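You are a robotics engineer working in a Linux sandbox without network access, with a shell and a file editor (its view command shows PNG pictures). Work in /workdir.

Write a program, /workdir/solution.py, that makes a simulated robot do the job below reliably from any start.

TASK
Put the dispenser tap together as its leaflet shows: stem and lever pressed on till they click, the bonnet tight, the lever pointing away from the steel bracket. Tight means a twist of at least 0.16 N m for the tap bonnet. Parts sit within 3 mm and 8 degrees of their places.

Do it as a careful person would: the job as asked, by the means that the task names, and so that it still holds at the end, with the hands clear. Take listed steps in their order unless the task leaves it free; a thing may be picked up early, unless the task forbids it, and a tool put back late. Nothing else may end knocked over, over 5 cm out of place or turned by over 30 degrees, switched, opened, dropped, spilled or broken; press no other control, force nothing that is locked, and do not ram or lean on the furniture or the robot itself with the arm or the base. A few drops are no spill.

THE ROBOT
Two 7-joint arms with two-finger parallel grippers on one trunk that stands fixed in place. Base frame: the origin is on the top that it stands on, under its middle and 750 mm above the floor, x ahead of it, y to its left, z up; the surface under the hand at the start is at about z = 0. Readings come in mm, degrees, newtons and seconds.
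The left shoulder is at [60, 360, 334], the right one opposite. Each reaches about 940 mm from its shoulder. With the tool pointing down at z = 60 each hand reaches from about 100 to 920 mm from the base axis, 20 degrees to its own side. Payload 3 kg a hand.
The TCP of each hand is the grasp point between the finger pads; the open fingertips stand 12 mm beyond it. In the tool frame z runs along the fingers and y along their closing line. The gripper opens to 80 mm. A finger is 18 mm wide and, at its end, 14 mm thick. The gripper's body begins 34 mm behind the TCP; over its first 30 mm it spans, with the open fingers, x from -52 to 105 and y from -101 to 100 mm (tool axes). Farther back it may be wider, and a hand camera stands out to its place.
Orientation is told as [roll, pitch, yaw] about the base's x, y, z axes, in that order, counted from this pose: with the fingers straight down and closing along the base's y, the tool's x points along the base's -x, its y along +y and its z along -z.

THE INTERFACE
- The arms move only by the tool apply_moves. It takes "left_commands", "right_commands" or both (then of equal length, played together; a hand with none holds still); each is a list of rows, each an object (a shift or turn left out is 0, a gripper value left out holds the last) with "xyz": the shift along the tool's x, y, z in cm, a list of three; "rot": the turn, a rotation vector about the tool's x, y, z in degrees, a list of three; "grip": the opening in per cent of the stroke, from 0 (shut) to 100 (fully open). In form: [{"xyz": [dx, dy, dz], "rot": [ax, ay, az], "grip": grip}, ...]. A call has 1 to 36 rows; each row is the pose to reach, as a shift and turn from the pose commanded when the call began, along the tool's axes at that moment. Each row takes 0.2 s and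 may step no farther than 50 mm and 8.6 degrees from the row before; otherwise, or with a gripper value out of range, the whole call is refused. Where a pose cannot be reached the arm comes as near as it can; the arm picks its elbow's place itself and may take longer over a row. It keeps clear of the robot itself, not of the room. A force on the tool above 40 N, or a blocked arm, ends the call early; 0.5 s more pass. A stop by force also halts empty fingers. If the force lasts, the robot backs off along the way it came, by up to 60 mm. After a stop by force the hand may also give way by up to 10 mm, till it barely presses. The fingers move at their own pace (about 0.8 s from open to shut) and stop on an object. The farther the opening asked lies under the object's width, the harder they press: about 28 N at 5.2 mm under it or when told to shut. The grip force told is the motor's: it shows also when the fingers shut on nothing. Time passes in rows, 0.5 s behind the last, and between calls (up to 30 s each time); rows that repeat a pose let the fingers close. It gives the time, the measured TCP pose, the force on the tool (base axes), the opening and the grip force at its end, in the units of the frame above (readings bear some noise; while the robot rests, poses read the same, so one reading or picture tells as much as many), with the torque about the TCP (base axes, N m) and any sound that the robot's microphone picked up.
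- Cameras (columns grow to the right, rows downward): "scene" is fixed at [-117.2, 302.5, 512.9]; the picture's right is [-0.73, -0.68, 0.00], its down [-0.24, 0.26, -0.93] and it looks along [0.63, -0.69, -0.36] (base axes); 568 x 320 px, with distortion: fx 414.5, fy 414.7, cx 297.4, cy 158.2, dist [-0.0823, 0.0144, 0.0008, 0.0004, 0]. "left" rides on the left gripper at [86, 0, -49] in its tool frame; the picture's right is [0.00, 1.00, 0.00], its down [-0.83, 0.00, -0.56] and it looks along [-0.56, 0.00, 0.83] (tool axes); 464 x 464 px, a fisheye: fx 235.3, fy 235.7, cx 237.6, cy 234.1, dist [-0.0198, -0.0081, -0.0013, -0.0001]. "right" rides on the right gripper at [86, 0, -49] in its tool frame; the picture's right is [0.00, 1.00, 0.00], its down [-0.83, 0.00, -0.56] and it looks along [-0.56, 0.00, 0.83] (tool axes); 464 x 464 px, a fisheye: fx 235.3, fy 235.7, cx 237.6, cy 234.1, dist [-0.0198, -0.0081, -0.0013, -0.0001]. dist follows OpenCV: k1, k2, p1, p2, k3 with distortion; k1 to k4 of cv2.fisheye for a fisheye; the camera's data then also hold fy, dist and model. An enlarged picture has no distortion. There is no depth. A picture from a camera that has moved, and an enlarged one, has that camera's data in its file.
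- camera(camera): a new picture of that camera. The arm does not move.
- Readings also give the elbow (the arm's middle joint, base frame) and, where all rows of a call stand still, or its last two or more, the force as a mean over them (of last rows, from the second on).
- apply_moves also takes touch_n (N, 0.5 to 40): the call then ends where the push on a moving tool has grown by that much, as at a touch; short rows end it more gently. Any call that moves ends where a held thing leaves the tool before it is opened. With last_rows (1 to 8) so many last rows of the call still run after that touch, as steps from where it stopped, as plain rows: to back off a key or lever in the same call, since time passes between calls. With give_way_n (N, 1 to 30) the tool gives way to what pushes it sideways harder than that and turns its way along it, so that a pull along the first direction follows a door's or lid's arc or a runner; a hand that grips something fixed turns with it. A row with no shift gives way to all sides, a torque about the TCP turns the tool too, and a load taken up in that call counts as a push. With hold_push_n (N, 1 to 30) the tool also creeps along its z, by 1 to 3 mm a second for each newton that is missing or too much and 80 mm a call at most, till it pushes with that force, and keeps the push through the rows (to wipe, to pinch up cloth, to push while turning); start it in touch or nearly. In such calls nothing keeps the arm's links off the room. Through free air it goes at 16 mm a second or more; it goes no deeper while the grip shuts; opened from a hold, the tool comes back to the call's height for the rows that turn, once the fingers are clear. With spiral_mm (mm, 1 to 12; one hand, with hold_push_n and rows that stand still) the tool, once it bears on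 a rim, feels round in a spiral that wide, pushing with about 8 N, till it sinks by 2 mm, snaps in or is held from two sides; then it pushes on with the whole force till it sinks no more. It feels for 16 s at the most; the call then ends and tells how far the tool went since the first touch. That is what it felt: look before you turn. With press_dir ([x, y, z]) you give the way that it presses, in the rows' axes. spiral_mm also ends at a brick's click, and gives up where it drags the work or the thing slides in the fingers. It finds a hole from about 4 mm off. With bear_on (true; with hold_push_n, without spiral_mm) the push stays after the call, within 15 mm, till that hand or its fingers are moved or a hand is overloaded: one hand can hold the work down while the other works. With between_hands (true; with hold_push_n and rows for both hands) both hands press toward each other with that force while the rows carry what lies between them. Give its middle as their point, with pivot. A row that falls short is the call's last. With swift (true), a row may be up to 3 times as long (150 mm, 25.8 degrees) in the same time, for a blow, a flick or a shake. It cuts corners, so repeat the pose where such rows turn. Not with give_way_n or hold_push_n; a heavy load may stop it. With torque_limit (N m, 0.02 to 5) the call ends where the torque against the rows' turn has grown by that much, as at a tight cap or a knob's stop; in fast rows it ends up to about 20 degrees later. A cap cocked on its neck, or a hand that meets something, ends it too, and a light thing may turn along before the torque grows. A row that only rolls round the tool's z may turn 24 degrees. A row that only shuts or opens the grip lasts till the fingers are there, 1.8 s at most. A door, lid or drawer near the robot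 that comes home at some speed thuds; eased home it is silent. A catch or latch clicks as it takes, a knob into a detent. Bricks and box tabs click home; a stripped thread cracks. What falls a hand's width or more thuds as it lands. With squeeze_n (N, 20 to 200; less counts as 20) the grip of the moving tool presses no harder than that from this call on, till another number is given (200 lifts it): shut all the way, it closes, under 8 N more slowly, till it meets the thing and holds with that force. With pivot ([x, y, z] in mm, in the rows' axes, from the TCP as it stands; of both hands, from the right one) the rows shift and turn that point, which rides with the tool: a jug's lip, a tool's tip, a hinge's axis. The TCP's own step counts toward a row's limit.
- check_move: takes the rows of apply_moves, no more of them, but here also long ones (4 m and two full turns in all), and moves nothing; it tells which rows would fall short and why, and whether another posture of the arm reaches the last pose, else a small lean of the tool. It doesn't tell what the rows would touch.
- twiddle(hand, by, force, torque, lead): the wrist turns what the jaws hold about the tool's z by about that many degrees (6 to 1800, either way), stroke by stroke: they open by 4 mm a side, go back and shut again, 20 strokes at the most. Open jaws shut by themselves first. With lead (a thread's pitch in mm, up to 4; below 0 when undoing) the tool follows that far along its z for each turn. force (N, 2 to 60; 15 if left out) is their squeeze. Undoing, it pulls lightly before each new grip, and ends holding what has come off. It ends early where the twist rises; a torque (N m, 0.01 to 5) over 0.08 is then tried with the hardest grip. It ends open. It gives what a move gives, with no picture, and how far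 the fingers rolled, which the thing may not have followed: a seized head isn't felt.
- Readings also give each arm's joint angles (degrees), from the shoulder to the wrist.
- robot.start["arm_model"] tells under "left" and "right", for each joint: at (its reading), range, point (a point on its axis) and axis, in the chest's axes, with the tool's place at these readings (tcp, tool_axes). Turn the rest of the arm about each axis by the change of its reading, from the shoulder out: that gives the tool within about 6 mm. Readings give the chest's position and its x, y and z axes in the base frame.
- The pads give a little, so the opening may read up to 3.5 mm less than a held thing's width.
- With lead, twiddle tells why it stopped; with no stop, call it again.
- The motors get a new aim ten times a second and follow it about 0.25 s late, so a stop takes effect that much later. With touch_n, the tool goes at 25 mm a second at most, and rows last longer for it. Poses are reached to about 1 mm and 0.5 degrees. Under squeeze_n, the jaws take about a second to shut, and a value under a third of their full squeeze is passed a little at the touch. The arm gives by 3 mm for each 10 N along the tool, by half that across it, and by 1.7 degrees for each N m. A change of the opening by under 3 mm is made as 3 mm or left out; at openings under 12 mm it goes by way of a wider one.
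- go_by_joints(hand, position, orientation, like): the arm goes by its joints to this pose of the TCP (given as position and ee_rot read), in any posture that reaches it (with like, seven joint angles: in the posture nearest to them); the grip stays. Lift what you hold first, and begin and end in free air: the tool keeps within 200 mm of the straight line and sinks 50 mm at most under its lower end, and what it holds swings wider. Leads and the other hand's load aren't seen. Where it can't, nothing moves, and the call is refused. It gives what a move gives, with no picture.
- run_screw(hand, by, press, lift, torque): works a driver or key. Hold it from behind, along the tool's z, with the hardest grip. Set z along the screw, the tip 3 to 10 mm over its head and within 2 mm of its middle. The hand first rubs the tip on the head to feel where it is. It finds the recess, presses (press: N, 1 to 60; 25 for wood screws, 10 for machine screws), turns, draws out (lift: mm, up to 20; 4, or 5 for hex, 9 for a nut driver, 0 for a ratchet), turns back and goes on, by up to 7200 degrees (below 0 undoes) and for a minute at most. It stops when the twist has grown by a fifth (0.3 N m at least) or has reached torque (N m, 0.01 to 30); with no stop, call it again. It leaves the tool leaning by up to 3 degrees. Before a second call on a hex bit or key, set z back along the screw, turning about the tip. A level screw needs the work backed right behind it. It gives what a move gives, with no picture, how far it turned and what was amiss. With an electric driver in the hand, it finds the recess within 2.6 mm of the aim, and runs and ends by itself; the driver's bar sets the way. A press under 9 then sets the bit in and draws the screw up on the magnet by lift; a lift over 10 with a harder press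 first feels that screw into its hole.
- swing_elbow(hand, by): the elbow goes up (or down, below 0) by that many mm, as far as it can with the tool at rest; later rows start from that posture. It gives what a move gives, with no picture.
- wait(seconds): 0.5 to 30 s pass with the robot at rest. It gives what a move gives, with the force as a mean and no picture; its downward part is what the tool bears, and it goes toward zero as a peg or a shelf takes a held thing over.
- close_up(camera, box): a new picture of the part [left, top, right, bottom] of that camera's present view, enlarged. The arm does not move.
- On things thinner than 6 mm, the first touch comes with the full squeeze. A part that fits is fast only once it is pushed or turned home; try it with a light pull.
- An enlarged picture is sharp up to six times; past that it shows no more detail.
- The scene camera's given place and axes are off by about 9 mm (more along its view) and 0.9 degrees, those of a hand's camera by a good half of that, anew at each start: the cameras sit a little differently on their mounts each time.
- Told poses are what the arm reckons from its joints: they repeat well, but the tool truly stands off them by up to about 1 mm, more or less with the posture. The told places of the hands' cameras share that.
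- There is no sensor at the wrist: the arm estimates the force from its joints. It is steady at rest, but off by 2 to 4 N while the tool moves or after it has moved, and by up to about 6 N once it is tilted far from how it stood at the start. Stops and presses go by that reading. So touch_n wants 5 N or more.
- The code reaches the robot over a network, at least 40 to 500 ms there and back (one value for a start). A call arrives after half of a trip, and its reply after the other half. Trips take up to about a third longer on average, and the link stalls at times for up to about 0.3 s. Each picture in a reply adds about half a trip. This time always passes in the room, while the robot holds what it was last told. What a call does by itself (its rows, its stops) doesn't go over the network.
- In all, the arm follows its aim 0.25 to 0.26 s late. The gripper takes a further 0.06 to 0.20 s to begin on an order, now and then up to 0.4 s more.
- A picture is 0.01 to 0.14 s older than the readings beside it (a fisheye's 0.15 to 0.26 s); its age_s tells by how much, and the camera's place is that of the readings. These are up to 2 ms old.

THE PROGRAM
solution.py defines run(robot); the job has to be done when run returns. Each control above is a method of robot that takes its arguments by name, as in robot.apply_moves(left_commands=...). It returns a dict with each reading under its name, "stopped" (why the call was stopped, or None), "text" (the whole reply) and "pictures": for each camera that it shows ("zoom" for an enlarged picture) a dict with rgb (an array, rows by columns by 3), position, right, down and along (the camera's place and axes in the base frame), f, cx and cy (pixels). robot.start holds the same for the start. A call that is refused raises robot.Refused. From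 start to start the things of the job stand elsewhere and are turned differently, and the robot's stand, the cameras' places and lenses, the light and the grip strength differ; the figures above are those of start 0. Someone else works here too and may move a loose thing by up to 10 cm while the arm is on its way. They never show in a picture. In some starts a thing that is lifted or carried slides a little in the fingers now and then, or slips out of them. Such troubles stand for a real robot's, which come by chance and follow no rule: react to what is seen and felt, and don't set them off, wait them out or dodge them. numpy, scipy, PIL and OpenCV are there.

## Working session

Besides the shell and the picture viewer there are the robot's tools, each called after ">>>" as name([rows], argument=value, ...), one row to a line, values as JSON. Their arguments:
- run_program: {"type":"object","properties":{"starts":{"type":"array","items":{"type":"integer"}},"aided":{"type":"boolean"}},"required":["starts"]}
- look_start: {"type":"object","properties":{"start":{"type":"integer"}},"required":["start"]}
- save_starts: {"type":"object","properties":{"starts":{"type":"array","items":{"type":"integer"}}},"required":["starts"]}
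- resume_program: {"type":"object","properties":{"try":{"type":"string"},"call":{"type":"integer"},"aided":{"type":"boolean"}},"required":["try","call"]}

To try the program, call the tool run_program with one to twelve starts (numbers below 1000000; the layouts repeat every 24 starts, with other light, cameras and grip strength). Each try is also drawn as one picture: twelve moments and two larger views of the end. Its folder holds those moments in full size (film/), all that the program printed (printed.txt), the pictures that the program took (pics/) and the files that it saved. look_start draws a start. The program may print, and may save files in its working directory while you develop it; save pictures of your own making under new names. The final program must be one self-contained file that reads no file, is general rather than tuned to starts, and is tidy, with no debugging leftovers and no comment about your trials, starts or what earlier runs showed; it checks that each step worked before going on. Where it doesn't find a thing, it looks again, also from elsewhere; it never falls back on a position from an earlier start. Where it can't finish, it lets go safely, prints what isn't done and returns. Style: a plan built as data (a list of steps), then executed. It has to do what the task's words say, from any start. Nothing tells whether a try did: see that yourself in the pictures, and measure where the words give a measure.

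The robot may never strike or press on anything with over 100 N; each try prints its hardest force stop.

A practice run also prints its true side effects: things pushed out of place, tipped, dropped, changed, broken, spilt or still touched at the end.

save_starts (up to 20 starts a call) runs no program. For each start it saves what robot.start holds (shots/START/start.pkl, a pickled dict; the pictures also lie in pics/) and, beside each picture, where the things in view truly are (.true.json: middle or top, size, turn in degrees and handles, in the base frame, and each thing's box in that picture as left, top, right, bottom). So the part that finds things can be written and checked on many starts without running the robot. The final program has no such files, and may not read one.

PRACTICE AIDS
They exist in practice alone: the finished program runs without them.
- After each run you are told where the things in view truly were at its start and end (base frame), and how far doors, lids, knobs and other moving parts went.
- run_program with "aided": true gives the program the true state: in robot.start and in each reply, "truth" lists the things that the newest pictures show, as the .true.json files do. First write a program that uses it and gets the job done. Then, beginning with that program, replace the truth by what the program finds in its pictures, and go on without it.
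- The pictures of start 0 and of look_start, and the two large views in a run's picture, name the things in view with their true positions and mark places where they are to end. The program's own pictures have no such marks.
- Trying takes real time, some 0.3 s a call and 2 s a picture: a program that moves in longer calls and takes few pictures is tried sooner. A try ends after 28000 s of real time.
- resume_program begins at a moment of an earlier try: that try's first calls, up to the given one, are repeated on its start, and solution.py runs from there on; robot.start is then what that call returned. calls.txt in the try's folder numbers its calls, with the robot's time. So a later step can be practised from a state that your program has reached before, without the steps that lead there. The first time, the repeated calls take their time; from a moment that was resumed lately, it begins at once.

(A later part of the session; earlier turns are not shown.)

```bash
cd /workdir && cat src/c_vision.py src/d_kinematics.py src/e_collision.py
```

```text
# ---------------------------------------------------------------- fitting shapes to pictures

# The hand camera's nominal pose in the tool's frame: x right, y down, z along the view.
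MOUNT = pose((86, 0, -49), Rotation.from_matrix([[0, -0.82645, -0.563], [1, 0, 0], [0, -0.563, 0.82645]]).as_matrix())


class View:
    """A picture of the hand's camera, with the pose of the tool and the opening of its fingers."""

    def __init__(self, picture, tool, opening, mount):
        self.picture, self.rgb, self.tool, self.opening = picture, picture["rgb"], tool, opening
        self.f, self.centre = picture["f"], np.array([picture["cx"], picture["cy"]])
        self.fisheye = picture["dist"] if picture.get("model") == "fisheye" else None
        self.blockers = [(hand_shape(opening), tool)]
        self.set_mount(mount)
        smooth = cv2.GaussianBlur(self.rgb.astype(np.float32), (0, 0), 1.2)
        self.slopes = [cv2.Sobel(smooth, cv2.CV_32F, *d) / 8 for d in ((1, 0), (0, 1))]
        lit = smooth.max(2) > 3
        self.grain = max(float(np.percentile(np.linalg.norm(self.slopes[0], axis=2)[lit], 40)), 0.15)

    def set_mount(self, mount):
        self.camera = self.tool @ mount
        self.eye = self.camera[:3, 3]

    def project(self, points):
        v = (np.asarray(points, float) - self.eye) @ self.camera[:3, :3]
        if self.fisheye is None:
            return self.centre + self.f * v[..., :2] / np.maximum(v[..., 2:], 1e-3)
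        t = np.arctan2(np.linalg.norm(v[..., :2], axis=-1, keepdims=True), v[..., 2:])
        t = t * (1 + sum(k * t ** (2 * i + 2) for i, k in enumerate(self.fisheye)))
        return self.centre + self.f * t * unit(v[..., :2])

    def frames(self, points, border=4):
        pixels = self.project(points)
        inside = ((pixels > border) & (pixels < np.array(self.rgb.shape[1::-1]) - 1 - border)).all(-1)
        return inside & ((points - self.eye) @ self.camera[:3, 2] > 0.48 * np.linalg.norm(points - self.eye, axis=-1))

    def shows(self, points):
        shown = self.frames(points)
        for shape, frame in self.blockers:
            back = inverse(frame)
            shown[shown] = ~shape.hides(carry(back, self.eye), carry(back, points[shown]))
        return shown

    def scale(self, point):
        """Pixels to the millimetre at that point."""
        return self.f / np.linalg.norm(point - self.eye)

    def trace(self, points, along):
        """Pixels and unit normals of edges that pass through the points."""
        pixels = self.project(points)
        step = (self.project(points + 0.1 * along) - pixels) * 10
        return pixels, unit(step) @ np.array([[0.0, 1], [-1, 0]]), np.linalg.norm(step, axis=-1)

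    def edge_strength(self, pixels, normals, offsets, strict):
        """How strongly an edge shows across each normal at each offset, in units of the grain; slanted ones count less."""
        tangents = normals @ np.array([[0.0, 1], [-1, 0]])
        line = pixels[:, None] + offsets[:, None] * normals[:, None]
        gx, gy = (sum(sample(slope, line + k * tangents[:, None]) for k in (-2.5, 0, 2.5)) / 3
                  for slope in self.slopes)
        across, lengthwise = (np.linalg.norm(gx * d[:, :1, None] + gy * d[:, 1:, None], axis=-1) / self.grain
                              for d in (normals, tangents))
        return np.maximum(across - lengthwise - strict * np.maximum(lengthwise - 1, 0), 0)

    def nearest_edges(self, pixels, normals, reach, scale):
        """The offset of the likeliest edge within reach along each normal, and how clear it is (0 to 1)."""
        reach = max(reach * scale, 2)
        offsets = np.arange(-np.ceil(reach) - 1, np.ceil(reach) + 1.5)
        strength = self.edge_strength(pixels, normals, offsets, np.clip(scale / 3 - 1, 0, 2))
        before, here, after = strength[:, :-2], strength[:, 1:-1], strength[:, 2:]
        clear = clearness(here) * (here >= np.maximum(before, after))
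        rank = clear * here ** 0.25 * np.exp(-0.5 * (offsets[1:-1] / reach) ** 2)
        best = np.arange(len(pixels)), rank.argmax(1)
        bend = np.maximum(2 * here[best] - before[best] - after[best], 1e-6)
        between = np.clip((after[best] - before[best]) / (2 * bend), -0.5, 0.5)
        return offsets[1:-1][best[1]] + between, clear[best]


def sample(image, pixels):
    pixels = np.ascontiguousarray(pixels, np.float32)
    return cv2.remap(image, pixels, None, cv2.INTER_LINEAR, borderMode=cv2.BORDER_REPLICATE)


def clearness(strength):
    return np.clip((strength - 0.8) / 2.2, 0, 1)


def adjust(sightings, frames, stiffness, reaches, anchors):
    """Moves poses till the edges of models lie on those in pictures; gives them and the share that fits.

    A sighting is a view, a model and a function that gives the model's pose from the poses sought.
    stiffness holds the poses to their anchors. reaches are the distances searched in turn.
    """
    def stepped(step):
        return [nudged(frame, part) for frame, part in zip(frames, step.reshape(-1, 6))]

    support, count = 0.0, 6 * len(frames)
    for reach in reaches:
        trials = [stepped(0.01 * e) for e in np.eye(count)]
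        slopes, gaps, weights, widths, total, fitting = [], [], [], [], 1e-9, 0.0
        for view, model, place in sightings:
            frame = place(*frames)
            own, along, length = model.seen(view, frame)
            if len(own) < 4:
                continue
            points = carry(frame, own)
            scale = view.scale(points.mean(0))
            pixels, normals, stretch = view.trace(points, along @ frame[:3, :3].T)
            offset, clear = view.nearest_edges(pixels, normals, reach, scale)
            pull = ((view.project(points + 0.1 * np.eye(3)[:, None]) - pixels) * normals).sum(2).T * 10 / scale
            length = length * stretch / scale
            slopes.append(np.stack([((carry(place(*t), own) - points) * pull).sum(1) * 100 for t in trials], 1))
            gaps.append(offset / scale)
            weights.append(length * clear * min(scale, 3.5) ** 2 / 25)
            widths.append(np.full(len(points), max(0.4 * reach, 0.8 / scale)))
            total += length.sum()
            fitting += (length * clear * (abs(offset) < max(1.2, 0.3 * scale))).sum()
        support = fitting / max(total, 30 * len(sightings))
        if not slopes:
            break
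        slopes, gaps, weights, widths = map(np.concatenate, (slopes, gaps, weights, widths))
        drift = np.concatenate([difference(anchor, frame) for anchor, frame in zip(anchors, frames)])
        step, damping = np.zeros(count), np.diag(np.resize([0.1] * 3 + [0.005] * 3, count))
        for _ in range(4):
            trust = 4 * weights / (1 + ((gaps - slopes @ step) / widths) ** 2)
            step = np.linalg.solve((slopes.T * trust) @ slopes + stiffness + damping,
                                   slopes.T @ (trust * gaps) - stiffness @ drift)
        frames = stepped(step)
    return frames, support


def fit(model, views, frame, stiffness, reaches, pivot=np.zeros(3)):
    """Fits one model's pose, held at a point of its own, to the views; gives it and the share of its edges that fits."""
    start, back = frame @ pose(pivot), pose(-pivot)
    frames, support = adjust([(view, model, lambda f: f @ back) for view in views], [start], stiffness, reaches, [start])
    return frames[0] @ back, support


def springs(*spreads):
    """Stiffness that lets a pose stray by about so many mm (three) and degrees (three)."""
    return np.diag(1 / np.square(spreads))


def edge_cells(view, size):
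    """For eight directions, whether an edge shows in or next to each cell of that many pixels."""
    gx, gy = view.slopes
    directions = np.arange(8) * np.pi / 8
    slopes = [np.linalg.norm(gx * np.cos(a) + gy * np.sin(a), axis=2) for a in directions]
    width = int(size) | 1
    cells = []
    for k in range(8):
        found = clearness((slopes[k] - 1.5 * slopes[(k + 4) % 8]) / view.grain)
        found = cv2.dilate(cv2.blur(found, (3, 3)), np.ones((width, width), np.uint8))
        found = cv2.resize(found, None, fx=1 / size, fy=1 / size, interpolation=cv2.INTER_AREA)
        cells.append(np.pad(0.5 * found + 0.5 * cv2.dilate(found, np.ones((3, 3), np.uint8)), 1))
    return np.array(cells)


def search(model, views, frames, shifts, step, keep):
    """Tries each pose at each shift against the views' edges; gives the few best poses."""
    centre = np.mean([f[:3, 3] for f in frames], axis=0) + shifts.mean(0)
    sizes = [max(step * v.scale(centre), 1.0) for v in views]
    maps = [edge_cells(v, s) for v, s in zip(views, sizes)]
    best = []
    for frame in frames:
        frame, score = shifted(frame, shifts.mean(0)), np.zeros(len(shifts))
        for view, size, cells in zip(views, sizes, maps):
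            points, along, length = model.seen(view, frame)
            if len(points) < 4:
                continue
            pixels, normals, stretch = view.trace(carry(frame, points), along @ frame[:3, :3].T)
            length = np.cumsum(length * stretch) / view.scale(centre)
            some = np.searchsorted(length, (np.arange(90) + 0.5) * length[-1] / 90)
            direction = np.round(np.arctan2(normals[some, 1], normals[some, 0]) * 8 / np.pi).astype(int) % 8
            moved = view.project(frame[:3, 3] + shifts - shifts.mean(0)) - view.project(frame[:3, 3])
            at = np.clip(((pixels[some] + moved[:, None] + 0.5) / size + 1).astype(int), 0, cells.shape[1] - 1)
            score += (cells[direction, at[..., 1], at[..., 0]].mean(1) - 0.45) * length[-1]
        best.append((score.max(), shifted(frame, shifts[score.argmax()] - shifts.mean(0))))
    return [frame for _, frame in sorted(best, key=lambda b: -b[0])[:keep]]


def grid(span, step, heights=(0,)):
    side = np.arange(-span, span + step / 2, step)
    return box(side, side, heights)


# ---------------------------------------------------------------- the right arm's kinematics

SHOULDER = np.array([60.0, -360, 334])
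LINKS = np.array([SHOULDER, (0, 0, 0), (0, 0, 316), (82.5, 0, 0), (-82.5, 0, 384), (0, 0, 0), (-88, 0, 207)])
JOINT_AXES = (2, 1, 2, 1, 2, 1, 2)
JOINT_RANGE = np.array([(-164, 164), (-99, 99), (-164, 164), (6, 174), (-164, 164), (-33, 179), (-209, 119)])


def about(axis, radians):
    """A stack of turns about one coordinate axis."""
    i, j = (axis + 1) % 3, (axis + 2) % 3
    out = np.zeros(np.shape(radians) + (3, 3))
    out[..., axis, axis] = 1
    out[..., i, i] = out[..., j, j] = np.cos(radians)
    out[..., j, i] = np.sin(radians)
    out[..., i, j] = -out[..., j, i]
    return out


def link_frames(joints):
    """The poses of the seven links for each posture; the last one is the tool's."""
    joints = np.radians(joints)
    frames = np.zeros(joints.shape + (4, 4))
    frames[..., 3, 3] = 1
    place, axes = np.zeros(3), np.eye(3)
    for i, (link, axis) in enumerate(zip(LINKS, JOINT_AXES)):
        place = place + axes @ link
        axes = axes @ about(axis, joints[..., i])
        frames[..., i, :3, :3], frames[..., i, :3, 3] = axes, place
    return frames


def tool_at(joints):
    return link_frames(joints)[..., 6, :, :]


def joint_room(joints):
    """Degrees left to the nearest joint limit."""
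    return np.minimum(joints - JOINT_RANGE[:, 0], JOINT_RANGE[:, 1] - joints).min(-1)


def postures(tool, step=4):
    """Postures that put the tool at that pose, sampled along the last joint."""
    q7 = np.radians(np.arange(*JOINT_RANGE[6], step)).repeat(2)
    branch = np.resize([1, -1], len(q7))
    wrist_axes = tool[:3, :3] @ about(2, -q7)
    reach = SHOULDER - tool[:3, 3] + wrist_axes @ LINKS[6]
    upper, lower = LINKS[2] + LINKS[3], LINKS[4]
    a, b, far = np.linalg.norm(upper), np.linalg.norm(lower), np.linalg.norm(reach, axis=1)
    with np.errstate(invalid="ignore"):
        q4 = np.radians(angle(upper, lower)) + np.arccos((far ** 2 - a * a - b * b) / (2 * a * b))
        back = -about(1, -q4) @ upper - lower
        x, y, z = np.einsum("nji,nj->in", wrist_axes, reach)
        q6 = branch * np.arccos(back[:, 2] / np.hypot(x, z)) - np.arctan2(x, z)
    q5 = np.arctan2(0, back[:, 0]) - np.arctan2(y, np.cos(q6) * x + np.sin(q6) * z)
    m = wrist_axes @ (about(1, q4) @ about(2, q5) @ about(1, q6)).transpose(0, 2, 1)
    q1, q3 = np.arctan2(m[:, 1, 2], m[:, 0, 2]), np.arctan2(m[:, 2, 1], -m[:, 2, 0])
    q2 = np.arctan2(np.hypot(m[:, 0, 2], m[:, 1, 2]), m[:, 2, 2])
    found = np.degrees(np.r_[np.c_[q1, q2, q3, q4, q5, q6, q7], np.c_[q1 + np.pi, -q2, q3 + np.pi, q4, q5, q6, q7]])
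    middle = JOINT_RANGE.mean(1)
    found = wrap(found - middle) + middle
    return found[joint_room(found) > 0]


def between(start, goal, step, turn_step):
    """Poses along the straight way from one pose to another, the goal included."""
    way = difference(start, goal)
    count = int(max(np.linalg.norm(way[:3]) / step, np.linalg.norm(way[3:]) / turn_step)) + 1
    return [nudged(start, way * (i + 1) / count) for i in range(count)]


def follow(joints, tools):
    """The postures that the arm takes, with the least joint motion, along a row of tool poses."""
    path = []
    for tool in tools:
        for _ in range(3):
            frames = link_frames(joints)
            axes = frames[np.arange(7), :3, JOINT_AXES]
            slopes = np.c_[np.cross(axes, frames[6, :3, 3] - frames[:, :3, 3]) / 300, axes].T
            gap = np.r_[(tool[:3, 3] - frames[6, :3, 3]) / 300,
                        np.radians(turn_of(tool[:3, :3] @ frames[6, :3, :3].T))]
            joints = joints + np.degrees(slopes.T @ np.linalg.solve(slopes @ slopes.T + 1e-4 * np.eye(6), gap))
        path.append(joints)


# ---------------------------------------------------------------- keeping clear

def prism(outline, ys):
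    """A solid from an outline in x and z, drawn out along y."""
    return np.array([(x, y, z) for x, z in outline for y in ys], float)


FINGER = (prism([(s * x, z) for s in (-1, 1) for x, z in ((8.8, -6), (8.8, 9.5), (6.5, 12))], (0, 15)),
          np.vstack([box((-9, 9), (8, 15), [4]), box((-10.5, 10.5), (12, 27), (-24, -34))]))
PALM = (np.vstack([box((-x, x), (-y, y), zs) for x, y, zs in ((10, 92, [-34]), (18, 83, [-34]), (12, 102, (-45, -100)),
                                                              (20, 92, (-45, -100)))]),
        box((-31, 31), (-50, 50), (-75, -113)), box((-52, -20), (-15, 15), (-46, -84)),
        prism([(70, -50), (90, -46), (107, -64), (108, -76), (100, -90), (70, -80)], (-18, 18)),
        prism([(20, -85), (30, -105), (100, -90), (70, -65)], (-10, 10)),
        lathe((46, -110), (46, -165), sides=12), box((-30, 30), (-92, 80), (-113, -160)))
WRIST = lathe((48, -200), (48, -240), (48, -280), sides=12)
TRUNK = box((-250, 70), (-35, 35), (0, 1200))
# The arm's foot, with the room that the robot keeps from it.
FOOT = lathe((103, 0), (103, 170), (60, 260), sides=24) + SHOULDER * (1, 1, 0)
PALM_MARGIN, LINK_MARGIN, SLIT = 3, 15, 0.4

# Balls that cover the arm's links: link, centre in the link's frame, radius.
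BALLS = np.array([(2, 0, 0, -170, 62), (2, 0, 0, -90, 62), (3, 0, -52, 0, 62), (3, 0, 52, 0, 62),
                  (4, 0, 0, -320, 62), (4, 0, 0, -245, 60), (4, 0, 55, -180, 45), (4, 0, 80, -120, 38),
                  (4, 0, 85, -60, 40), (4, 0, 78, 0, 54), (5, 0, 0, 0, 56), (5, -44, 0, 0, 54),
                  (5, -88, 0, -55, 36), (5, -88, 0, 0, 36), (5, -88, 0, 45, 36)], float)
# Rods that the hand and wrist must miss: link, two ends in the link's frame, radius, balls they may touch.
RODS = [(0, (0, 0, -334), (0, 0, -60), 86, 5), (1, (0, -70, 0), (0, 70, 0), 75, 6), (1, (0, 0, 0), (0, 0, 250), 62, 7),
        (4, (0, 0, -330), (0, 0, -230), 58, len(BALLS)), (4, (0, 50, -200), (0, 88, -40), 32, len(BALLS))]


class Solid:
    """An obstacle, to be missed by the margin."""

    def __init__(self, clouds, frame=np.eye(4), margin=0.0):
        self.shape, self.margin = Shape(*[carry(frame, c) for c in clouds]), margin
        self.low, self.high = self.shape.points.min(0), self.shape.points.max(0)


class Hand:
    """Points on the hand in the tool's frame, as close together as asked, and the room that each needs."""

    def __init__(self, finger_spacing, palm_spacing):
        finger, palm = skin(finger_spacing, *FINGER), np.vstack([skin(palm_spacing, *PALM), WRIST])
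        self.shut = np.vstack([finger, finger * (1, -1, 1), palm])
        self.spread = np.outer(np.repeat([0.5, -0.5, 0], [len(finger), len(finger), len(palm)]), Y)
        self.room = np.repeat([0.0, PALM_MARGIN], [2 * len(finger), len(palm)])

    def at(self, tools, openings):
        return carry_each(np.array(tools), self.shut + np.reshape(openings, (-1, 1, 1)) * self.spread)

    def gaps(self, solids, tools, openings, enough):
        """For each tool pose, the room that the hand keeps from the solids at that opening."""
        return gap(solids, self.at(tools, openings), self.room, enough)


HAND_CORNERS, COARSE_HAND, FINE_HAND = Hand(500, 500), Hand(8, 20), Hand(3.5, 10)


def hand_shape(opening):
    """What of the hand can come between its camera and a thing."""
    return Shape(box((-20, 20), (-103, 103), (-34, -100)), *[(cloud + Y * opening / 2) * (1, side, 1) for cloud in FINGER for side in (1, -1)])


def gap_to_each(solids, points, room=0.0, enough=40.0):
    """For each solid and each row of points, how much more than their room they keep from it, up to enough."""
    room = np.broadcast_to(room, points.shape[:-1])
    least = np.full((len(solids), len(points)), float(enough))
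    low, high = points - room[..., None], points + room[..., None]
    lowest, highest = low.min((0, 1)), high.max((0, 1))
    for solid, rows in zip(solids, least):
        under, over = solid.low - enough - solid.margin, solid.high + enough + solid.margin
        if (highest > under).all() and (lowest < over).all():
            near = np.nonzero(((high > under) & (low < over)).all(2))
            np.minimum.at(rows, near[0], solid.shape.distance(points[near]) - room[near] - solid.margin)
    return least


def gap(solids, points, room=0.0, enough=40.0):
    return gap_to_each(solids, points, room, enough).min(0, initial=enough)


def links_gaps(solids, path):
    """For each solid, and last for the arm itself, the room that the links keep from it in each posture."""
    frames = link_frames(path)
    holders = frames[:, BALLS[:, 0].astype(int)]
    balls = (holders[..., :3, :3] @ BALLS[:, 1:4, None])[..., 0] + holders[..., :3, 3]
    points = np.concatenate([balls, carry_each(frames[:, 6], np.vstack(PALM))], axis=1)
    radii = np.r_[BALLS[:, 4], np.zeros(points.shape[1] - len(BALLS))] + LINK_MARGIN
    least = np.full(len(path), 40.0)
    for link, start, end, radius, first in RODS:
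        a, b = carry_each(frames[:, link], np.array([start, end], float)).transpose(1, 0, 2)[:, :, None]
        t = np.clip(((points[:, first:] - a) * (b - a)).sum(-1) / ((b - a) ** 2).sum(-1), 0, 1)
        apart = np.linalg.norm(points[:, first:] - a - t[..., None] * (b - a), axis=-1)
        least = np.minimum(least, (apart - radii[first:]).min(1) - radius)
    return np.vstack([gap_to_each(solids, balls, BALLS[:, 4] + LINK_MARGIN), least])
```

```bash
cd /workdir && cat src/i_survey.py
```

```text
# ---------------------------------------------------------------- surveying the table

# Where the camera stands, what it looks at, and how it is turned.
STATIONS = ((((290, -240, 400), (330, -340, 0), 25), ((270, -350, 400), (330, -440, 0), -20),
             ((450, -380, 400), (340, -400, 0), 0)),
            (((370, -170, 400), (330, -240, 0), 10), ((240, -300, 410), (340, -330, 0), 0),
             ((380, -375, 400), (330, -460, 0), -8)))
TILES, TILE_HALF = list(itertools.product((-0.62, 0, 0.62), (-0.35, 0.27))), 0.36
# Maps of the table have one cell to the millimetre, rows along x and columns along y.
MAP_CORNER, MAP_SIZE = np.array([60, -820]), (600, 940)


def map_points(height, step=1):
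    x, y = np.meshgrid(*[c + np.arange(0, n, step) for c, n in zip(MAP_CORNER, MAP_SIZE)], indexing="ij")
    return np.dstack([x, y, np.full(x.shape, height)]).astype(float)


def enlarged(coarse):
    """A map of every fifth cell, drawn out to all cells."""
    cells = (map_points(0)[..., 1::-1] - MAP_CORNER[::-1]) / 5
    return sample(coarse.astype(np.float32), cells)


def cell_of(points):
    return np.round(np.asarray(points)[..., :2] - MAP_CORNER).astype(int)


class Station:
    """The pictures from one standpoint, and the map of the table that they give.

    colours are logarithms, zero for the table's middle tone.
    """

    def __init__(self, wide, tiles):
        self.wide, self.tiles = wide, tiles
        points = map_points(0, 5)
        pixels = wide.project(points)
        coarse = sample(wide.rgb, pixels) + 1.0
        total, weight = sample(wide.rgb, enlarged(pixels)).astype(np.float32) / 10, np.full(MAP_SIZE, 0.1, np.float32)
        for tile in tiles:
            pixels, inside = tile.project(points), tile.frames(points)
            if inside.sum() > 100:
                gain = np.median(coarse[inside] / (sample(tile.rgb, pixels)[inside] + 1.0), axis=0)
                pixels = enlarged(np.clip(pixels, -500, 1000))
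                share = np.clip(np.minimum(pixels, len(tile.rgb) - 1 - pixels).min(2), 0, 40)
                total += sample(tile.rgb, pixels) * (share[..., None] * gain).astype(np.float32)
                weight += share
        shown = wide.shows(points.reshape(-1, 3)).reshape(points.shape[:2])
        self.shown = enlarged(ndimage.binary_erosion(shown, iterations=3, border_value=1)) > 0.99
        sharp = np.log(total / weight[..., None] + 8)
        self.colours = cv2.GaussianBlur(sharp, (0, 0), 1)
        self.texture = np.clip(abs((sharp - self.colours).mean(2)) / 0.06 - 0.3, 0, 1)
        self.colours -= np.median(self.colours[self.shown & (weight > 1)], axis=0)
        slope = np.linalg.norm([cv2.Sobel(self.colours, cv2.CV_32F, *d) / 8 for d in ((1, 0), (0, 1))], axis=(0, 3))
        self.edges = np.clip(slope / 0.04 - 0.5, 0, 1)
        self.open = self.shown.copy()

    def shadow(self, points, height=0.0):
        """Where the points show on the map of the level at that height."""
        eye = self.wide.eye
        return eye + (points - eye) * (eye[2] - height) / np.maximum(eye[2] - points[:, 2:], 30)

    def cover(self, clouds, frame, border):
        """The cells of the map that convex solids hide."""
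        mask = np.zeros(MAP_SIZE, np.uint8)
        for cloud in clouds:
            cells = cell_of(self.shadow(carry(frame, cloud)))[:, ::-1]
            cv2.fillConvexPoly(mask, cv2.convexHull(cells.astype(np.int32)), 1)
        return cv2.dilate(mask, cv2.getStructuringElement(cv2.MORPH_ELLIPSE, (2 * border + 1,) * 2)) > 0

    def block(self, clouds, frame, border):
        self.open &= ~self.cover(clouds, frame, border)

    def mute(self, model, frame):
        """Weakens a known thing's edges in the map."""
        mask = np.zeros(MAP_SIZE, np.uint8)
        for row, column in cell_of(self.shadow(carry(frame, model.seen(self.wide, frame)[0]))):
            cv2.circle(mask, (int(column), int(row)), 3, 1, -1)
        self.texture[mask > 0] *= 0.5

    def cue(self, part):
        """Where the map has the look of the part."""
        red, green, blue = np.moveaxis(self.colours, 2, 0)
        if part is CUP:
            return red - green > 0.4
        if part is LEVER:
            return blue - red > 0.6
        if part is STEM:
            around = cv2.morphologyEx(green, cv2.MORPH_CLOSE, np.ones((25, 25), np.uint8))
            return np.clip((around - green) / 0.4 - 0.5, 0, 1) * (abs(red - blue) < 0.3) * cv2.blur(self.edges, (9, 9))
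        if part is BONNET:
            around = cv2.morphologyEx(blue, cv2.MORPH_OPEN, np.ones((51, 51), np.uint8))
            return np.clip((blue - around) / 0.3 - 0.5, 0, 1) * (abs(red - blue) < 0.3) * (cv2.blur(self.edges, (15, 15)) > 0.1)
        return self.texture

    def tiles_of(self, points):
        return [tile for tile in self.tiles if tile.frames(points).any()]

    def best_tile(self, point):
        return min(self.tiles, key=lambda tile: abs(tile.project(point) - len(tile.rgb) / 2).max())


def blend(maps, masks):
    """The mean of one map from each station, over those that see a cell; what only one sees counts half."""
    return (np.array(maps) * masks).sum(0) / np.maximum(np.sum(masks, axis=0), 2)


def best_line(evidence, slopes, length):
    """The best stretch of that length nearly along the map's rows: mean evidence, middle cell, slope."""
    rows, columns = evidence.shape
    best = []
    for slope in slopes:
        shear = np.array([[1, 0, 0], [slope, 1, -slope * columns / 2]])
        sheared = cv2.warpAffine(evidence.astype(np.float32), shear, (columns, rows),
                                 flags=cv2.INTER_LINEAR | cv2.WARP_INVERSE_MAP)
        means = cv2.blur(sheared, (length, 1), borderType=cv2.BORDER_CONSTANT)
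        row, column = np.unravel_index(means.argmax(), means.shape)
        best.append((means.max(), np.array([row + slope * (column - columns / 2), column]), slope))
    return max(best, key=lambda line: line[0])


def find_wall(stations):
    """The pose of the wall on the right: origin on its foot, y into the room."""
    def dark_line(station):
        grey = cv2.GaussianBlur(station.colours.mean(2), (0, 0), sigmaX=1, sigmaY=4)
        return np.clip((np.roll(grey, 6, 1) + np.roll(grey, -6, 1) - 2 * grey) / 0.12, 0, 1)

    evidence = blend([dark_line(s) for s in stations], [s.shown for s in stations])[:, :int(SHOULDER[1] - 100 - MAP_CORNER[1])]
    strength, cell, slope = best_line(evidence.T, np.arange(-0.2, 0.2, 0.005), 400)
    if strength < 0.35:
        raise Failed("the wall's foot is not to be seen")
    return pose([*(cell[::-1] + MAP_CORNER), 0], turn(Z * np.degrees(np.arctan(slope))))


def find_leaflet(stations):
    """The pose of the leaflet that stands behind the work."""
    def brightening(station):
        grey = cv2.GaussianBlur(station.colours[..., 0], (0, 0), sigmaX=4, sigmaY=1)
        return np.clip((np.roll(grey, -2, 0) - np.maximum(np.roll(grey, 2, 0), np.roll(grey, 5, 0))) / 0.12, 0, 1)

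    evidence = blend([brightening(s) for s in stations], [s.shown for s in stations])
    evidence[:300] = 0
    strength, cell, slope = best_line(evidence, np.arange(-0.5, 0.5, 0.008), 420)
    if strength < 0.25:
        raise Failed("the leaflet's foot is not to be seen")
    frame = pose([*(cell + MAP_CORNER), 0], turn(-Z * np.degrees(np.arctan(slope))))
    views = [s.wide for s in stations]
    frame, = search(LEAFLET, views, [frame], np.outer(np.arange(-40, 41, 2), frame[:3, 1]), 2.5, 1)
    return fit(LEAFLET, views, frame, springs(2, 10, 0.1, 0.1, 0.1, 0.5), [6, 4, 3])[0]


def last(result):
    return result[-1]


def peaks(cue, count, apart, least):
    """Places on the table where a map is highest."""
    cue, found = cue.copy(), []
    while len(found) < count and cue.max() > least:
        cell = np.unravel_index(cue.argmax(), cue.shape)
        found.append(np.r_[cell + MAP_CORNER, 0.0])
        cv2.circle(cue, (int(cell[1]), int(cell[0])), apart, 0, -1)
    return found


def wood_patches(stations):
    """The corners of a rectangle round each wooden thing."""
    warmth = blend([s.colours[..., :2].mean(2) - s.colours[..., 2] > 0.25 for s in stations], [s.shown for s in stations])
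    wood = cv2.morphologyEx((warmth > 0.45).astype(np.uint8), cv2.MORPH_OPEN, np.ones((9, 9), np.uint8))
    outlines = cv2.findContours(wood, cv2.RETR_EXTERNAL, cv2.CHAIN_APPROX_SIMPLE)[0]
    return [np.c_[cv2.boxPoints(cv2.minAreaRect(o))[:, ::-1] + MAP_CORNER, np.zeros(4)]
            for o in outlines if cv2.contourArea(o) > 2500]


def fit_board(stations, corners):
    """The pose of the parts board in a wooden patch, and the share of its edges that fits."""
    long = max(corners[1] - corners[0], corners[2] - corners[1], key=np.linalg.norm)
    views = [tile for s in stations for tile in s.tiles_of(np.vstack([corners, corners.mean(0)]))]
    guesses = [pose(corners.mean(0), turn(Z * (yaw_of(long) + by))) for by in (-6, 0, 6)]
    stiffness = springs(9, 9, 2, 0.5, 0.5, 5)
    frame, _ = fit(BOARD, views, search(BOARD, views, guesses, grid(24, 3), 3, 1)[0], stiffness, [6, 4, 2])
    return max((fit(BOARD, views, spun(frame, side), stiffness, [2, 1.5, 1]) for side in (0, 180)), key=last)


def find_tap(stations, patches):
    """The pose of the tap's body on its bracket, and the pictures that show it."""
    woods = [np.vstack([corners, corners + 25 * Z]) for corners in patches]
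    busy = blend([s.edges for s in stations], [s.open & ~s.cover(woods, np.eye(4), 10) for s in stations])
    busy = cv2.GaussianBlur(busy, (0, 0), 18)
    for place in peaks(busy, 4, 60, 0.02):
        views = [s.best_tile(place + 30 * Z) for s in stations]
        guesses = search(TAP, views, [pose(place, turn(Z * yaw)) for yaw in range(0, 360, 10)], grid(42, 3), 3, 3)
        frame, support = max((fit(TAP, views, g, springs(9, 9, 3, 0.3, 0.3, 9), [5, 3, 2, 1.5, 1]) for g in guesses), key=last)
        if support > 0.3:
            return frame, [tile for s in stations for tile in s.tiles_of(carry(frame, TAP.points))]
    raise Failed("the tap's body is not to be seen")


def calibrate(mount, tap, tap_views, pad_views):
    """Refines the camera's mount and the tap's pose together, from pictures of the tap and of the fingers."""
    def through(view, thing):
        return view.camera @ inverse(view.tool @ thing[0]) @ thing[1]

    sightings = [(v, TAP, lambda m, t, v=v: through(v, (m, t))) for v in tap_views]
    sightings += [(v, Pads(), lambda m, t, v=v: through(v, (m, v.tool))) for v in pad_views]
    (mount, tap), _ = adjust(sightings, [mount, tap], springs(9, 9, 9, 0.7, 0.7, 0.7, 9, 9, 0.3, 0.05, 0.05, 3),
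                                   [3, 2, 1.5, 1, 1, 0.7, 0.5], [mount, pose(tap[:3, 3] * (1, 1, 0), turn(Z * yaw_of(tap[:3, 0])))])
    return mount, tap


def fit_part(part, views, guess, reach, tilt):
    """Fits a lying part, letting its slant change by about tilt degrees, and its height if there are several views."""
    stiffness = springs(9, 9, max(tilt / 3, 0.15) if len(views) > 1 else 0.1, tilt, tilt, 30)
    return fit(part.shape, views, guess, stiffness, [reach, 2, 1.3, 1, 0.7, 0.7], part.middle)


def or_leaning(part, views, frame, support, enough):
    """The fit of a part at rest, or, where that is not good enough, the fit of a leaning one if it is clearly better."""
    if support > enough:
        return frame, support
    sight = unit(carry(frame, part.middle) - views[0].eye)
    starts = [shifted(frame, by * sight) for by in ((0,) if len(views) > 1 else (0, 2, -2, -4, -6))]
    fits = [fit_part(part, views, fit_part(part, views, start, 4, 30)[0], 2, 30) for start in starts]
    return max([(frame, support)] + [(f, s - part.doubt) for f, s in fits if carry(f, part.skin)[:, 2].min() > -2.5], key=last)


def locate_resting(part, views, place, levels, up):
    """The likeliest pose of a part that lies near the place with that side up, and how well it fits."""
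    guesses = [frame for level in levels for frame in part.resting(up, range(0, 360, 12), (*place[:2], level))]
    guesses = search(part.shape, views, guesses, grid(15, 1.5), 1.5, 4)
    return or_leaning(part, views, *max((fit_part(part, views, g, 3, 0.2) for g in guesses), key=last), part.sure)


def locate_any(part, views, place, levels):
    """The same for a part that has fallen over or leans on something."""
    heights = np.arange(0, levels[-1] - levels[0] + 8, 3.5)
    slants = [np.eye(3)] if part.round else [turn(Z * roll) for roll in range(0, 360, 20)]
    guesses = [part.lying(turn(Z * yaw) @ turn(Y * tilt) @ slant, (*place[:2], levels[0]))
               for tilt in range(0, 181, 18) for slant in slants
               for yaw in np.linspace(0, 360, int(20 * np.sin(np.radians(tilt))) + 1, endpoint=False)]
    guesses = search(part.shape, views, guesses, grid(12.5, 2.5, heights), 2.5, 90)
    guesses = search(part.shape, views, guesses, grid(2.4, 1.2, (-2.4, -1.2, 0, 1.2, 2.4)), 1.2, 10)
    frame, support = max((fit_part(part, views, g, 5, 15) for g in guesses), key=last)
    found = [locate_resting(part, views, place, levels, up) for up in part.rests]
    return max([found[0], (frame, support - part.doubt)] + [(f, s - part.doubt / 2) for f, s in found[1:]], key=last)


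def locate_closely(part, view, frame, levels):
    """The pose of a lying part in a close picture; unless it fits very well as it was thought to lie, other ways are tried."""
    middle = carry(frame, part.middle)
    guesses = [pivoted(frame, middle, turn(by * Z)) for by in (0, -8, 8, -16, 16)]
    guesses = [frame] + search(part.shape, [view], guesses, grid(8, 1), 1, 2)
    found, support = max((fit_part(part, [view], g, 2, 0.3) for g in guesses), key=last)
    if support > part.sure + 0.2:
        return found, support
    others = [locate_resting(part, [view], middle, levels, up) for up in part.rests]
    others = [(f, s) for f, s in others if s > max(support + 0.06, part.sure + 0.05)]
    return or_leaning(part, [view], *max([(found, support), *others], key=last), part.sure + 0.2)


def fit_held(part, view, guess, grip, lifted):
    """The pose of a part between the fingers, and how well it fits.

    One picture tells little of distance. So, if it has moved at all, a lifted part is taken to have slid downward,
    and one that was just gripped along the table or upward; either may have swivelled. Other distances are tried last.
    """
    closing = view.tool[:3, 1]
    point, down = carry(guess, grip.point), unit(closing * closing[2] - Z)
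    sight, shape = unit(point - view.eye), part.squeezed(closing @ guess[:3, :3], view.opening)

    def attempt(start, way):
        swivel = np.linalg.norm(difference(guess, start)[3:])
        moved = np.linalg.norm(carry(start, grip.point) - point) + swivel / 3
        outer = np.kron(np.eye(2), np.c_[np.cross(closing, way), closing, way])
        stiffness = outer @ springs(0.5 + moved / 4, 1, 3, part.sway, part.sway, part.sway) @ outer.T
        stiffness[:3, :3] += np.outer(sight, sight) / (0.35 + moved / 4) ** 2
        frame, support = fit(shape, [view], start, stiffness, [2, 1.3, 1, 0.7, 0.5, 0.5], grip.point)
        return part.unspun(frame, guess), support - 0.03 * (moved > 0.1) - moved / 100 - 0.012 * (swivel > 1) / part.sway

    ways = [down] if lifted else [down, np.cross(closing, down)]
    swivels = [turn(by * closing) for by in range(-36, 37, 3) if lifted or abs(by) < 10]
    swivels += [turn(by * (guess[:3, 2] if lifted else Z)) for by in range(-24, 25, 4) if not part.round]
    starts = [(guess, np.cross(closing, sight))]
    for way, (frames, keep) in itertools.product(ways, (([guess], 1), ([pivoted(guess, point, axes) for axes in swivels], 4))):
        starts += [(start, way) for start in search(shape, [view], frames, np.outer(np.arange(-8, 12, 0.5), way), 0.6, keep)]
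    best = max(itertools.starmap(attempt, starts), key=last)
    if best[1] < part.sure + 0.1 and part.crisp:
        best = max([best] + [attempt(shifted(best[0], by * sight), down) for by in (-6, -4, -2, 2, 4, 6)], key=last)
    return best


def redness(view, points):
    """How much redder the points show than the picture as a whole."""
    colours = np.log(view.rgb.astype(np.float32) + 8)
    red = colours[..., 0] - colours[..., 1]
    return np.median(sample(red, view.project(points[view.shows(points)])[None])) - np.median(red)


def fit_in_tap(part, views, tap):
    """The pose of a part that should sit in the tap, or None if it does not show there.

    The cup's edges are dim in the bore, so it is known by its colour.
    """
    if part is CUP and redness(views[-1], carry(shifted(tap, CUP.seat * Z), lathe((6.5, 20), (8.5, 20)))) < 0.25:
        return None
    heights = np.arange(part.seat - 1, part.landing + 1.1, 0.5)
    guess, = search(part.shape, views, [spun(tap, 180)], grid(part.play, 0.8, heights), 0.7, 1)
    straight, support = fit(part.shape, views, guess, springs(0.3, 0.3, 3, 1, 1, 10), [1.5, 1, 0.7, 0.5, 0.5], part.middle)
    if support > 0.66:
        return straight
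    middle = carry(guess, part.middle)
    starts = [pivoted(guess, middle, turn(by * heading(yaw))) for by in (0, 9, 18, 28) for yaw in range(0, 360, 45)]
    starts += [spun(guess, by) for by in range(10, 360, 10) if not part.round]
    starts = search(part.shape, views, starts, grid(4.5, 1.5, np.arange(0, part.brink - part.seat, 1.5)), 1.5, 4)
    askew, askew_support = max((fit(part.shape, views, s, springs(2, 2, 5, 9, 9, 20), [2, 1.3, 1, 0.7, 0.5], part.middle)
                                for s in starts), key=last)
    if askew_support > max(0.63, support + 0.12):
        return askew
    return straight if support > (0.2 if part is CUP else 0.48) else None


class World:
    """What stands on the table: the obstacles, the poses of the loose parts and the heights of those in the tap."""

    def __init__(self):
        self.tap, self.board, self.fixed, self.places, self.seated = None, None, [], {}, {}
        self.missed = {part: [] for part in PARTS}

    def read_room(self, stations):
        """Finds the wall and the leaflet, behind which all counts as wall too; gives the wooden patches before them."""
        wall, leaflet = find_wall(stations), find_leaflet(stations)
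        self.fixed = [Solid([box((-400, 1400), (-1400, 900), (-200, 0))], margin=0.8),
                      Solid([box((-900, 900), (-300, 0), (0, 1500))], wall, 1.5),
                      Solid([LEAFLET_BULK], leaflet, 3), Solid([TRUNK]), Solid([FOOT]),
                      Solid([box((carry(leaflet, LEAFLET_BULK)[:, 0].max(), 1400), (-1400, 900), (0, 1500))])]
        for station in stations:
            station.block([LEAFLET_BULK], leaflet, 8)
            station.block([box((-900, 900), (-900, 0), [0])], wall, 5)
            station.block([lathe((90, 0), (75, 250)) + SHOULDER * (1, 1, 0), TRUNK], np.eye(4), 12)
        return wood_patches(stations)

    def read(self, stations):
        """Finds all that can have moved."""
        boards = [(None, 0.35)]
        for corners in self.read_room(stations):
            if corners[:, 1].min() < self.tap[1, 3] + 60:
                boards.append(fit_board(stations, corners))
                continue
            self.fixed.append(Solid(OTHER_KIT, pose(corners.min(0)), 5))
            for station in stations:
                station.block(OTHER_KIT, pose(corners.min(0)), 6)
        self.board = max(boards, key=last)[0]
        if self.board is not None:
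            self.fixed.append(Solid([BOARD.clouds[0], *PEGS], self.board, 0.8))
        self.read_parts(stations)

    def levels(self, place):
        """The heights that a part near that place may lie on."""
        if self.board is None:
            return [0.0]
        outside = (abs(carry(inverse(self.board), place)) - BOARD.points.max(0))[:2].max()
        return [level for level, possible in ((0.0, outside > -22), (BOARD_TOP, outside < 22)) if possible]

    def parts(self, but=None):
        frames = {**self.places, **{part: self.in_tap(height) for part, height in self.seated.items()}}
        return [(part, frame) for part, frame in frames.items() if part is not but]

    def blockers(self, but=None):
        things = [(TAP, self.tap), (NUT, self.tap), (BOARD, self.board)] + [(part.shape, frame) for part, frame in self.parts(but)]
        return [(shape, frame) for shape, frame in things if frame is not None]

    def solids(self, but=None):
        tap = [] if self.tap is None else [Solid(TAP_BULK, self.tap, 1.5)]
        return self.fixed + tap + [Solid(part.bulk, frame, 1) for part, frame in self.parts(but)]

    def in_tap(self, height):
        """A part's pose on the tap's axis; its x, the lever's paddle, points away from the bracket."""
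        return spun(shifted(self.tap, height * Z), 180)

    def read_parts(self, stations):
        """Finds as many of the loose parts as it can, the most striking first."""
        self.places = {}
        for station in stations:
            station.block(TAP_BULK[:4], self.tap, 3)
            station.mute(TAP, self.tap)
            for part, frame in self.parts():
                station.block(part.bulk, frame, 4)
            if self.board is not None:
                station.mute(BOARD, self.board)
        for part in (LEVER, CUP, STEM, BONNET, SPRING):
            frame = None if part in self.seated else self.find(part, stations)
            if frame is not None:
                self.places[part] = frame
                for station in stations:
                    station.block(part.bulk, frame, 4)

    def find(self, part, stations):
        """The part's pose, or None. Places where a close look has missed it are tried last."""
        def misses(trial):
            return sum(np.linalg.norm((trial[1] - other)[:2]) < 20 for other in self.missed[part])

        cue = blend([s.cue(part) for s in stations], [s.open for s in stations])
        cue = cv2.GaussianBlur(cue, (0, 0), part.radius / 2)
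        eye = np.mean([s.wide.eye for s in stations], axis=0)
        places = [place + (eye - place) * (np.mean(self.levels(place)) + 9) / eye[2]
                  for place in peaks(cue, 4, int(part.radius) + 8, max(0.6 * cue.max(), 0.05))]
        for usual, place in sorted(itertools.product((True, False), places), key=misses):
            views = [s.best_tile(place) for s in stations]
            for view in views:
                view.blockers[1:] = self.blockers()
            frame, support = (locate_resting(part, views, place, self.levels(place), part.rests[0]) if usual
                              else locate_any(part, views, place, self.levels(place)))
            if support > part.sure - (0 if usual else 0.15):
                return frame
        return None
```

```bash
cd /workdir && grep -H "passed its limit" runs/03[0-9]_start*/log.txt | sed 's/  */ /g; s/runs.//; s/.log.txt//' | cut -c1-190; awk 'length>130' solution.py | head -30 | cut -c1-60; awk '{ if (length>120) n++ } END {print n}' src/*.py
```

```text
030_start16:#18 t21 ap 9 [ 449.4 -450.1 92.2] [-37,7,22,156,-15,18,-1] F [-0.2 1.3 -0.3] 0.0 op 0.0 0 STOP stopped in row 2 : the force on the tool passed its limit at 40 N (the 
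030_start16:#36 t45 ap 10 [ 417.8 -449.8 106.6] [-38,-1,24,162,-2,18,-12] F [-0.2 0.3 -0.6] -0.01 op 0.0 0 STOP stopped in row 5 : the force on the tool passed its limit at 40 N (the 
030_start16:#41 t51 go [ 416.3 -451.3 152.8] [-36,-11,24,161,1,30,-15] F [-0.7 1.8 -0.4] -0.05 op 80.1 0 dev 116 STOP stopped : the force on the tool passed its limit at 40 N (the readings 
030_start16:#46 t60 ap 9 [ 451.9 -450.6 88.4] [74,34,-70,154,120,26,-103] F [-1.1 2.4 -1.8] -0.14 op 0.0 0 STOP stopped in row 3 : the force on the tool passed its limit at 40 N (the 
030_start16:#63 t80 ap 12 [ 452.1 -452.6 69. ] [70,38,-66,152,125,28,-104] F [-0.3 -0.2 -0.9] 0.07 op 0.0 0 STOP stopped in row 7 : the force on the tool passed its limit at 45 N (the 
030_start16:#70 t90 go [ 452.6 -452.4 157.4] [100,18,-98,158,92,12,-84] F [-0.5 2. -0.6] 0.23 op 80.1 0 dev 92 STOP stopped : the force on the tool passed its limit at 40 N (the readings 
030_start16:#73 t96 go [ 354.4 -285.7 63.8] [27,16,6,151,132,-14,-98] F [-0.2 1.2 -1.5] -0.03 op 75.4 0 dev 41 STOP stopped : the force on the tool passed its limit at 41 N (the readings 
030_start16:#153 t213 ap 9 [ 401.9 -299.1 38.4] [-91,-35,125,155,144,20,-100] F [-0.6 0.3 -1.8] 0.03 op 0.0 0 STOP stopped in row 9 : the force on the tool passed its limit at 40 N (the 
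030_start16:#157 t218 ap 12 [ 401.3 -299.8 37.5] [-92,-35,124,155,143,21,-100] F [-1.5 -0.8 -1.3] 0.15 op 0.0 0 STOP stopped in row 3 : the force on the tool passed its limit at 40 N (the 
030_start16:#173 t242 ap 12 [ 402.4 -288.9 26.6] [-9,32,27,133,145,-22,-132] F [-1.3 2.7 -0.1] -0.11 op 0.0 0 STOP stopped in row 6 : the force on the tool passed its limit at 40 N (the 
031_start0:#86 t86 ap 6 [ 475.4 -329.9 33.4] [63,32,-47,145,65,26,-42] F [-1. -0.1 0.2] 0.05 op 0.0 0 STOP stopped in row 4 : the force on the tool passed its limit at 40 N (the 
031_start0:#135 t143 ap 6 [ 478.7 -467.2 24.6] [44,37,-48,141,68,29,-62] F [-0.7 0.4 2.2] 0.04 op 0.0 0 STOP stopped in row 5 : the force on the tool passed its limit at 40 N (the 
032_start0:#37 t31 go [ 518.2 -577.9 260. ] [35,16,-52,118,-22,74,-34] F [-1.5 2.2 0.2] 0.18 op 29.8 0 dev 26 STOP stopped : the force on the tool passed its limit at 40 N (the readings 
032_start0:#38 t32 go [ 512.9 -577.4 254.7] [35,14,-52,120,-23,72,-32] F [-0.7 1.5 0.7] 0.09 op 29.8 0 dev 15 STOP stopped : the force on the tool passed its limit at 40 N (the readings 
033_start0:#582 t603 ap 2 [ 400. -615.2 220.4] [-104,-50,88,151,-3,39,-66] F [-3. 2.8 -0.6] 0.35 op 29.8 0 STOP stopped in row 2 : the force on the tool passed its limit at 40 N (the 
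034_start61:#165 t234 ap 3 tou=7 [ 231.7 -117.4 14.3] [-19,34,53,158,-62,31,-120] F [-0.7 0.1 2.1] -0.03 op 17.5 0 STOP stopped in row 3 : the force on the tool passed its limit at 40 N (the
034_start61:#223 t307 ap 3 tou=7 [ 299.1 -505.3 14.7] [-130,-42,140,154,134,3,-27] F [-1.6 1.7 2.7] -0.04 op 24.1 0 STOP stopped in row 3 : the force on the tool passed its limit at 40 N (th
034_start66:#132 t196 ap 3 tou=7 [ 226.8 -119.5 14.1] [-22,36,54,158,-65,32,-115] F [ 0.1 -0.4 1.5] 0.33 op 20.7 0 STOP stopped in row 3 : the force on the tool passed its limit at 40 N (the
036_start88:#229 t265 ap 2 [ 210.1 -291.3 28.2] [15,21,25,161,138,-13,44] F [ 0.3 -1. 1.8] 0.01 op 35.1 30 STOP stopped in row 1 : the force on the tool passed its limit at 40 N (the 
036_start92:#308 t499 ap 2 [ 338.5 -213.5 82.3] [-56,-20,98,163,25,29,-58] F [ 4.7 0.8 -0.8] 0.12 op 35.0 35 STOP stopped in row 2 : the force on the tool passed its limit at 40 N (the 
038_start92:#81 t109 ap 2 [ 446.8 -152.4 26. ] [-22,33,42,140,-50,29,40] F [-0.2 2.5 5.9] 0.21 op 12.7 24 STOP stopped in row 2 : the force on the tool passed its limit at 40 N (the 
    return Shape(box((-20, 20), (-103, 103), (-34, -100)), *
                                   [3, 2, 1.5, 1, 1, 0.7, 0.
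        things = [(TAP, self.tap), (NUT, self.tap), (BOARD, 
        room, up = max(((r.min() + r[-1] / 4 - 1, up) for r,
        local = carry_each(np.array([inverse(t) @ frame for 
    pickle.dump(dict(pic={k:v for k,v in view.picture.items(
        tap=w.tap,board=w.board,fixed=[(s.shape.clouds,s.mar
    def __init__(s,r): s.r=r; s.start=r.start if 'right' in 
                o=' '.join('%s=%s'%(a[:3],b) for a,b in k.it
                x=[l for l in r['text'].split('\n') if l and
                log('#%d t%.0f'%(NCALL[0],r['clock']),name[:
def pz(part,f): return '%s mid %s tilt %.1f az %.0f yaw %.1f
    f,s=_fh(part,view,guess,grip,lifted); n=overlay(view,[(p
    log('  o%d held'%n,pz(part,f),'sup %.2f'%s,'point',carry
    log('  o%d INTAP'%overlay(views[-1],[] if f is None else
    t=self.world.tap; f=_ti(self,view); log('  tap',f[:3,3],
    _rd(self,st); log('SURVEY tap',self.tap[:3,3],'board',No
        log('PICK',self.part.name,'cost %.0f'%r[0],'point',g
    pickle.dump(dict(mount=w.eye.mount,tap=W.tap,board=W.boa
    W.places={N[k]:f for k,f in d['places'].items()}; W.seat
44
```

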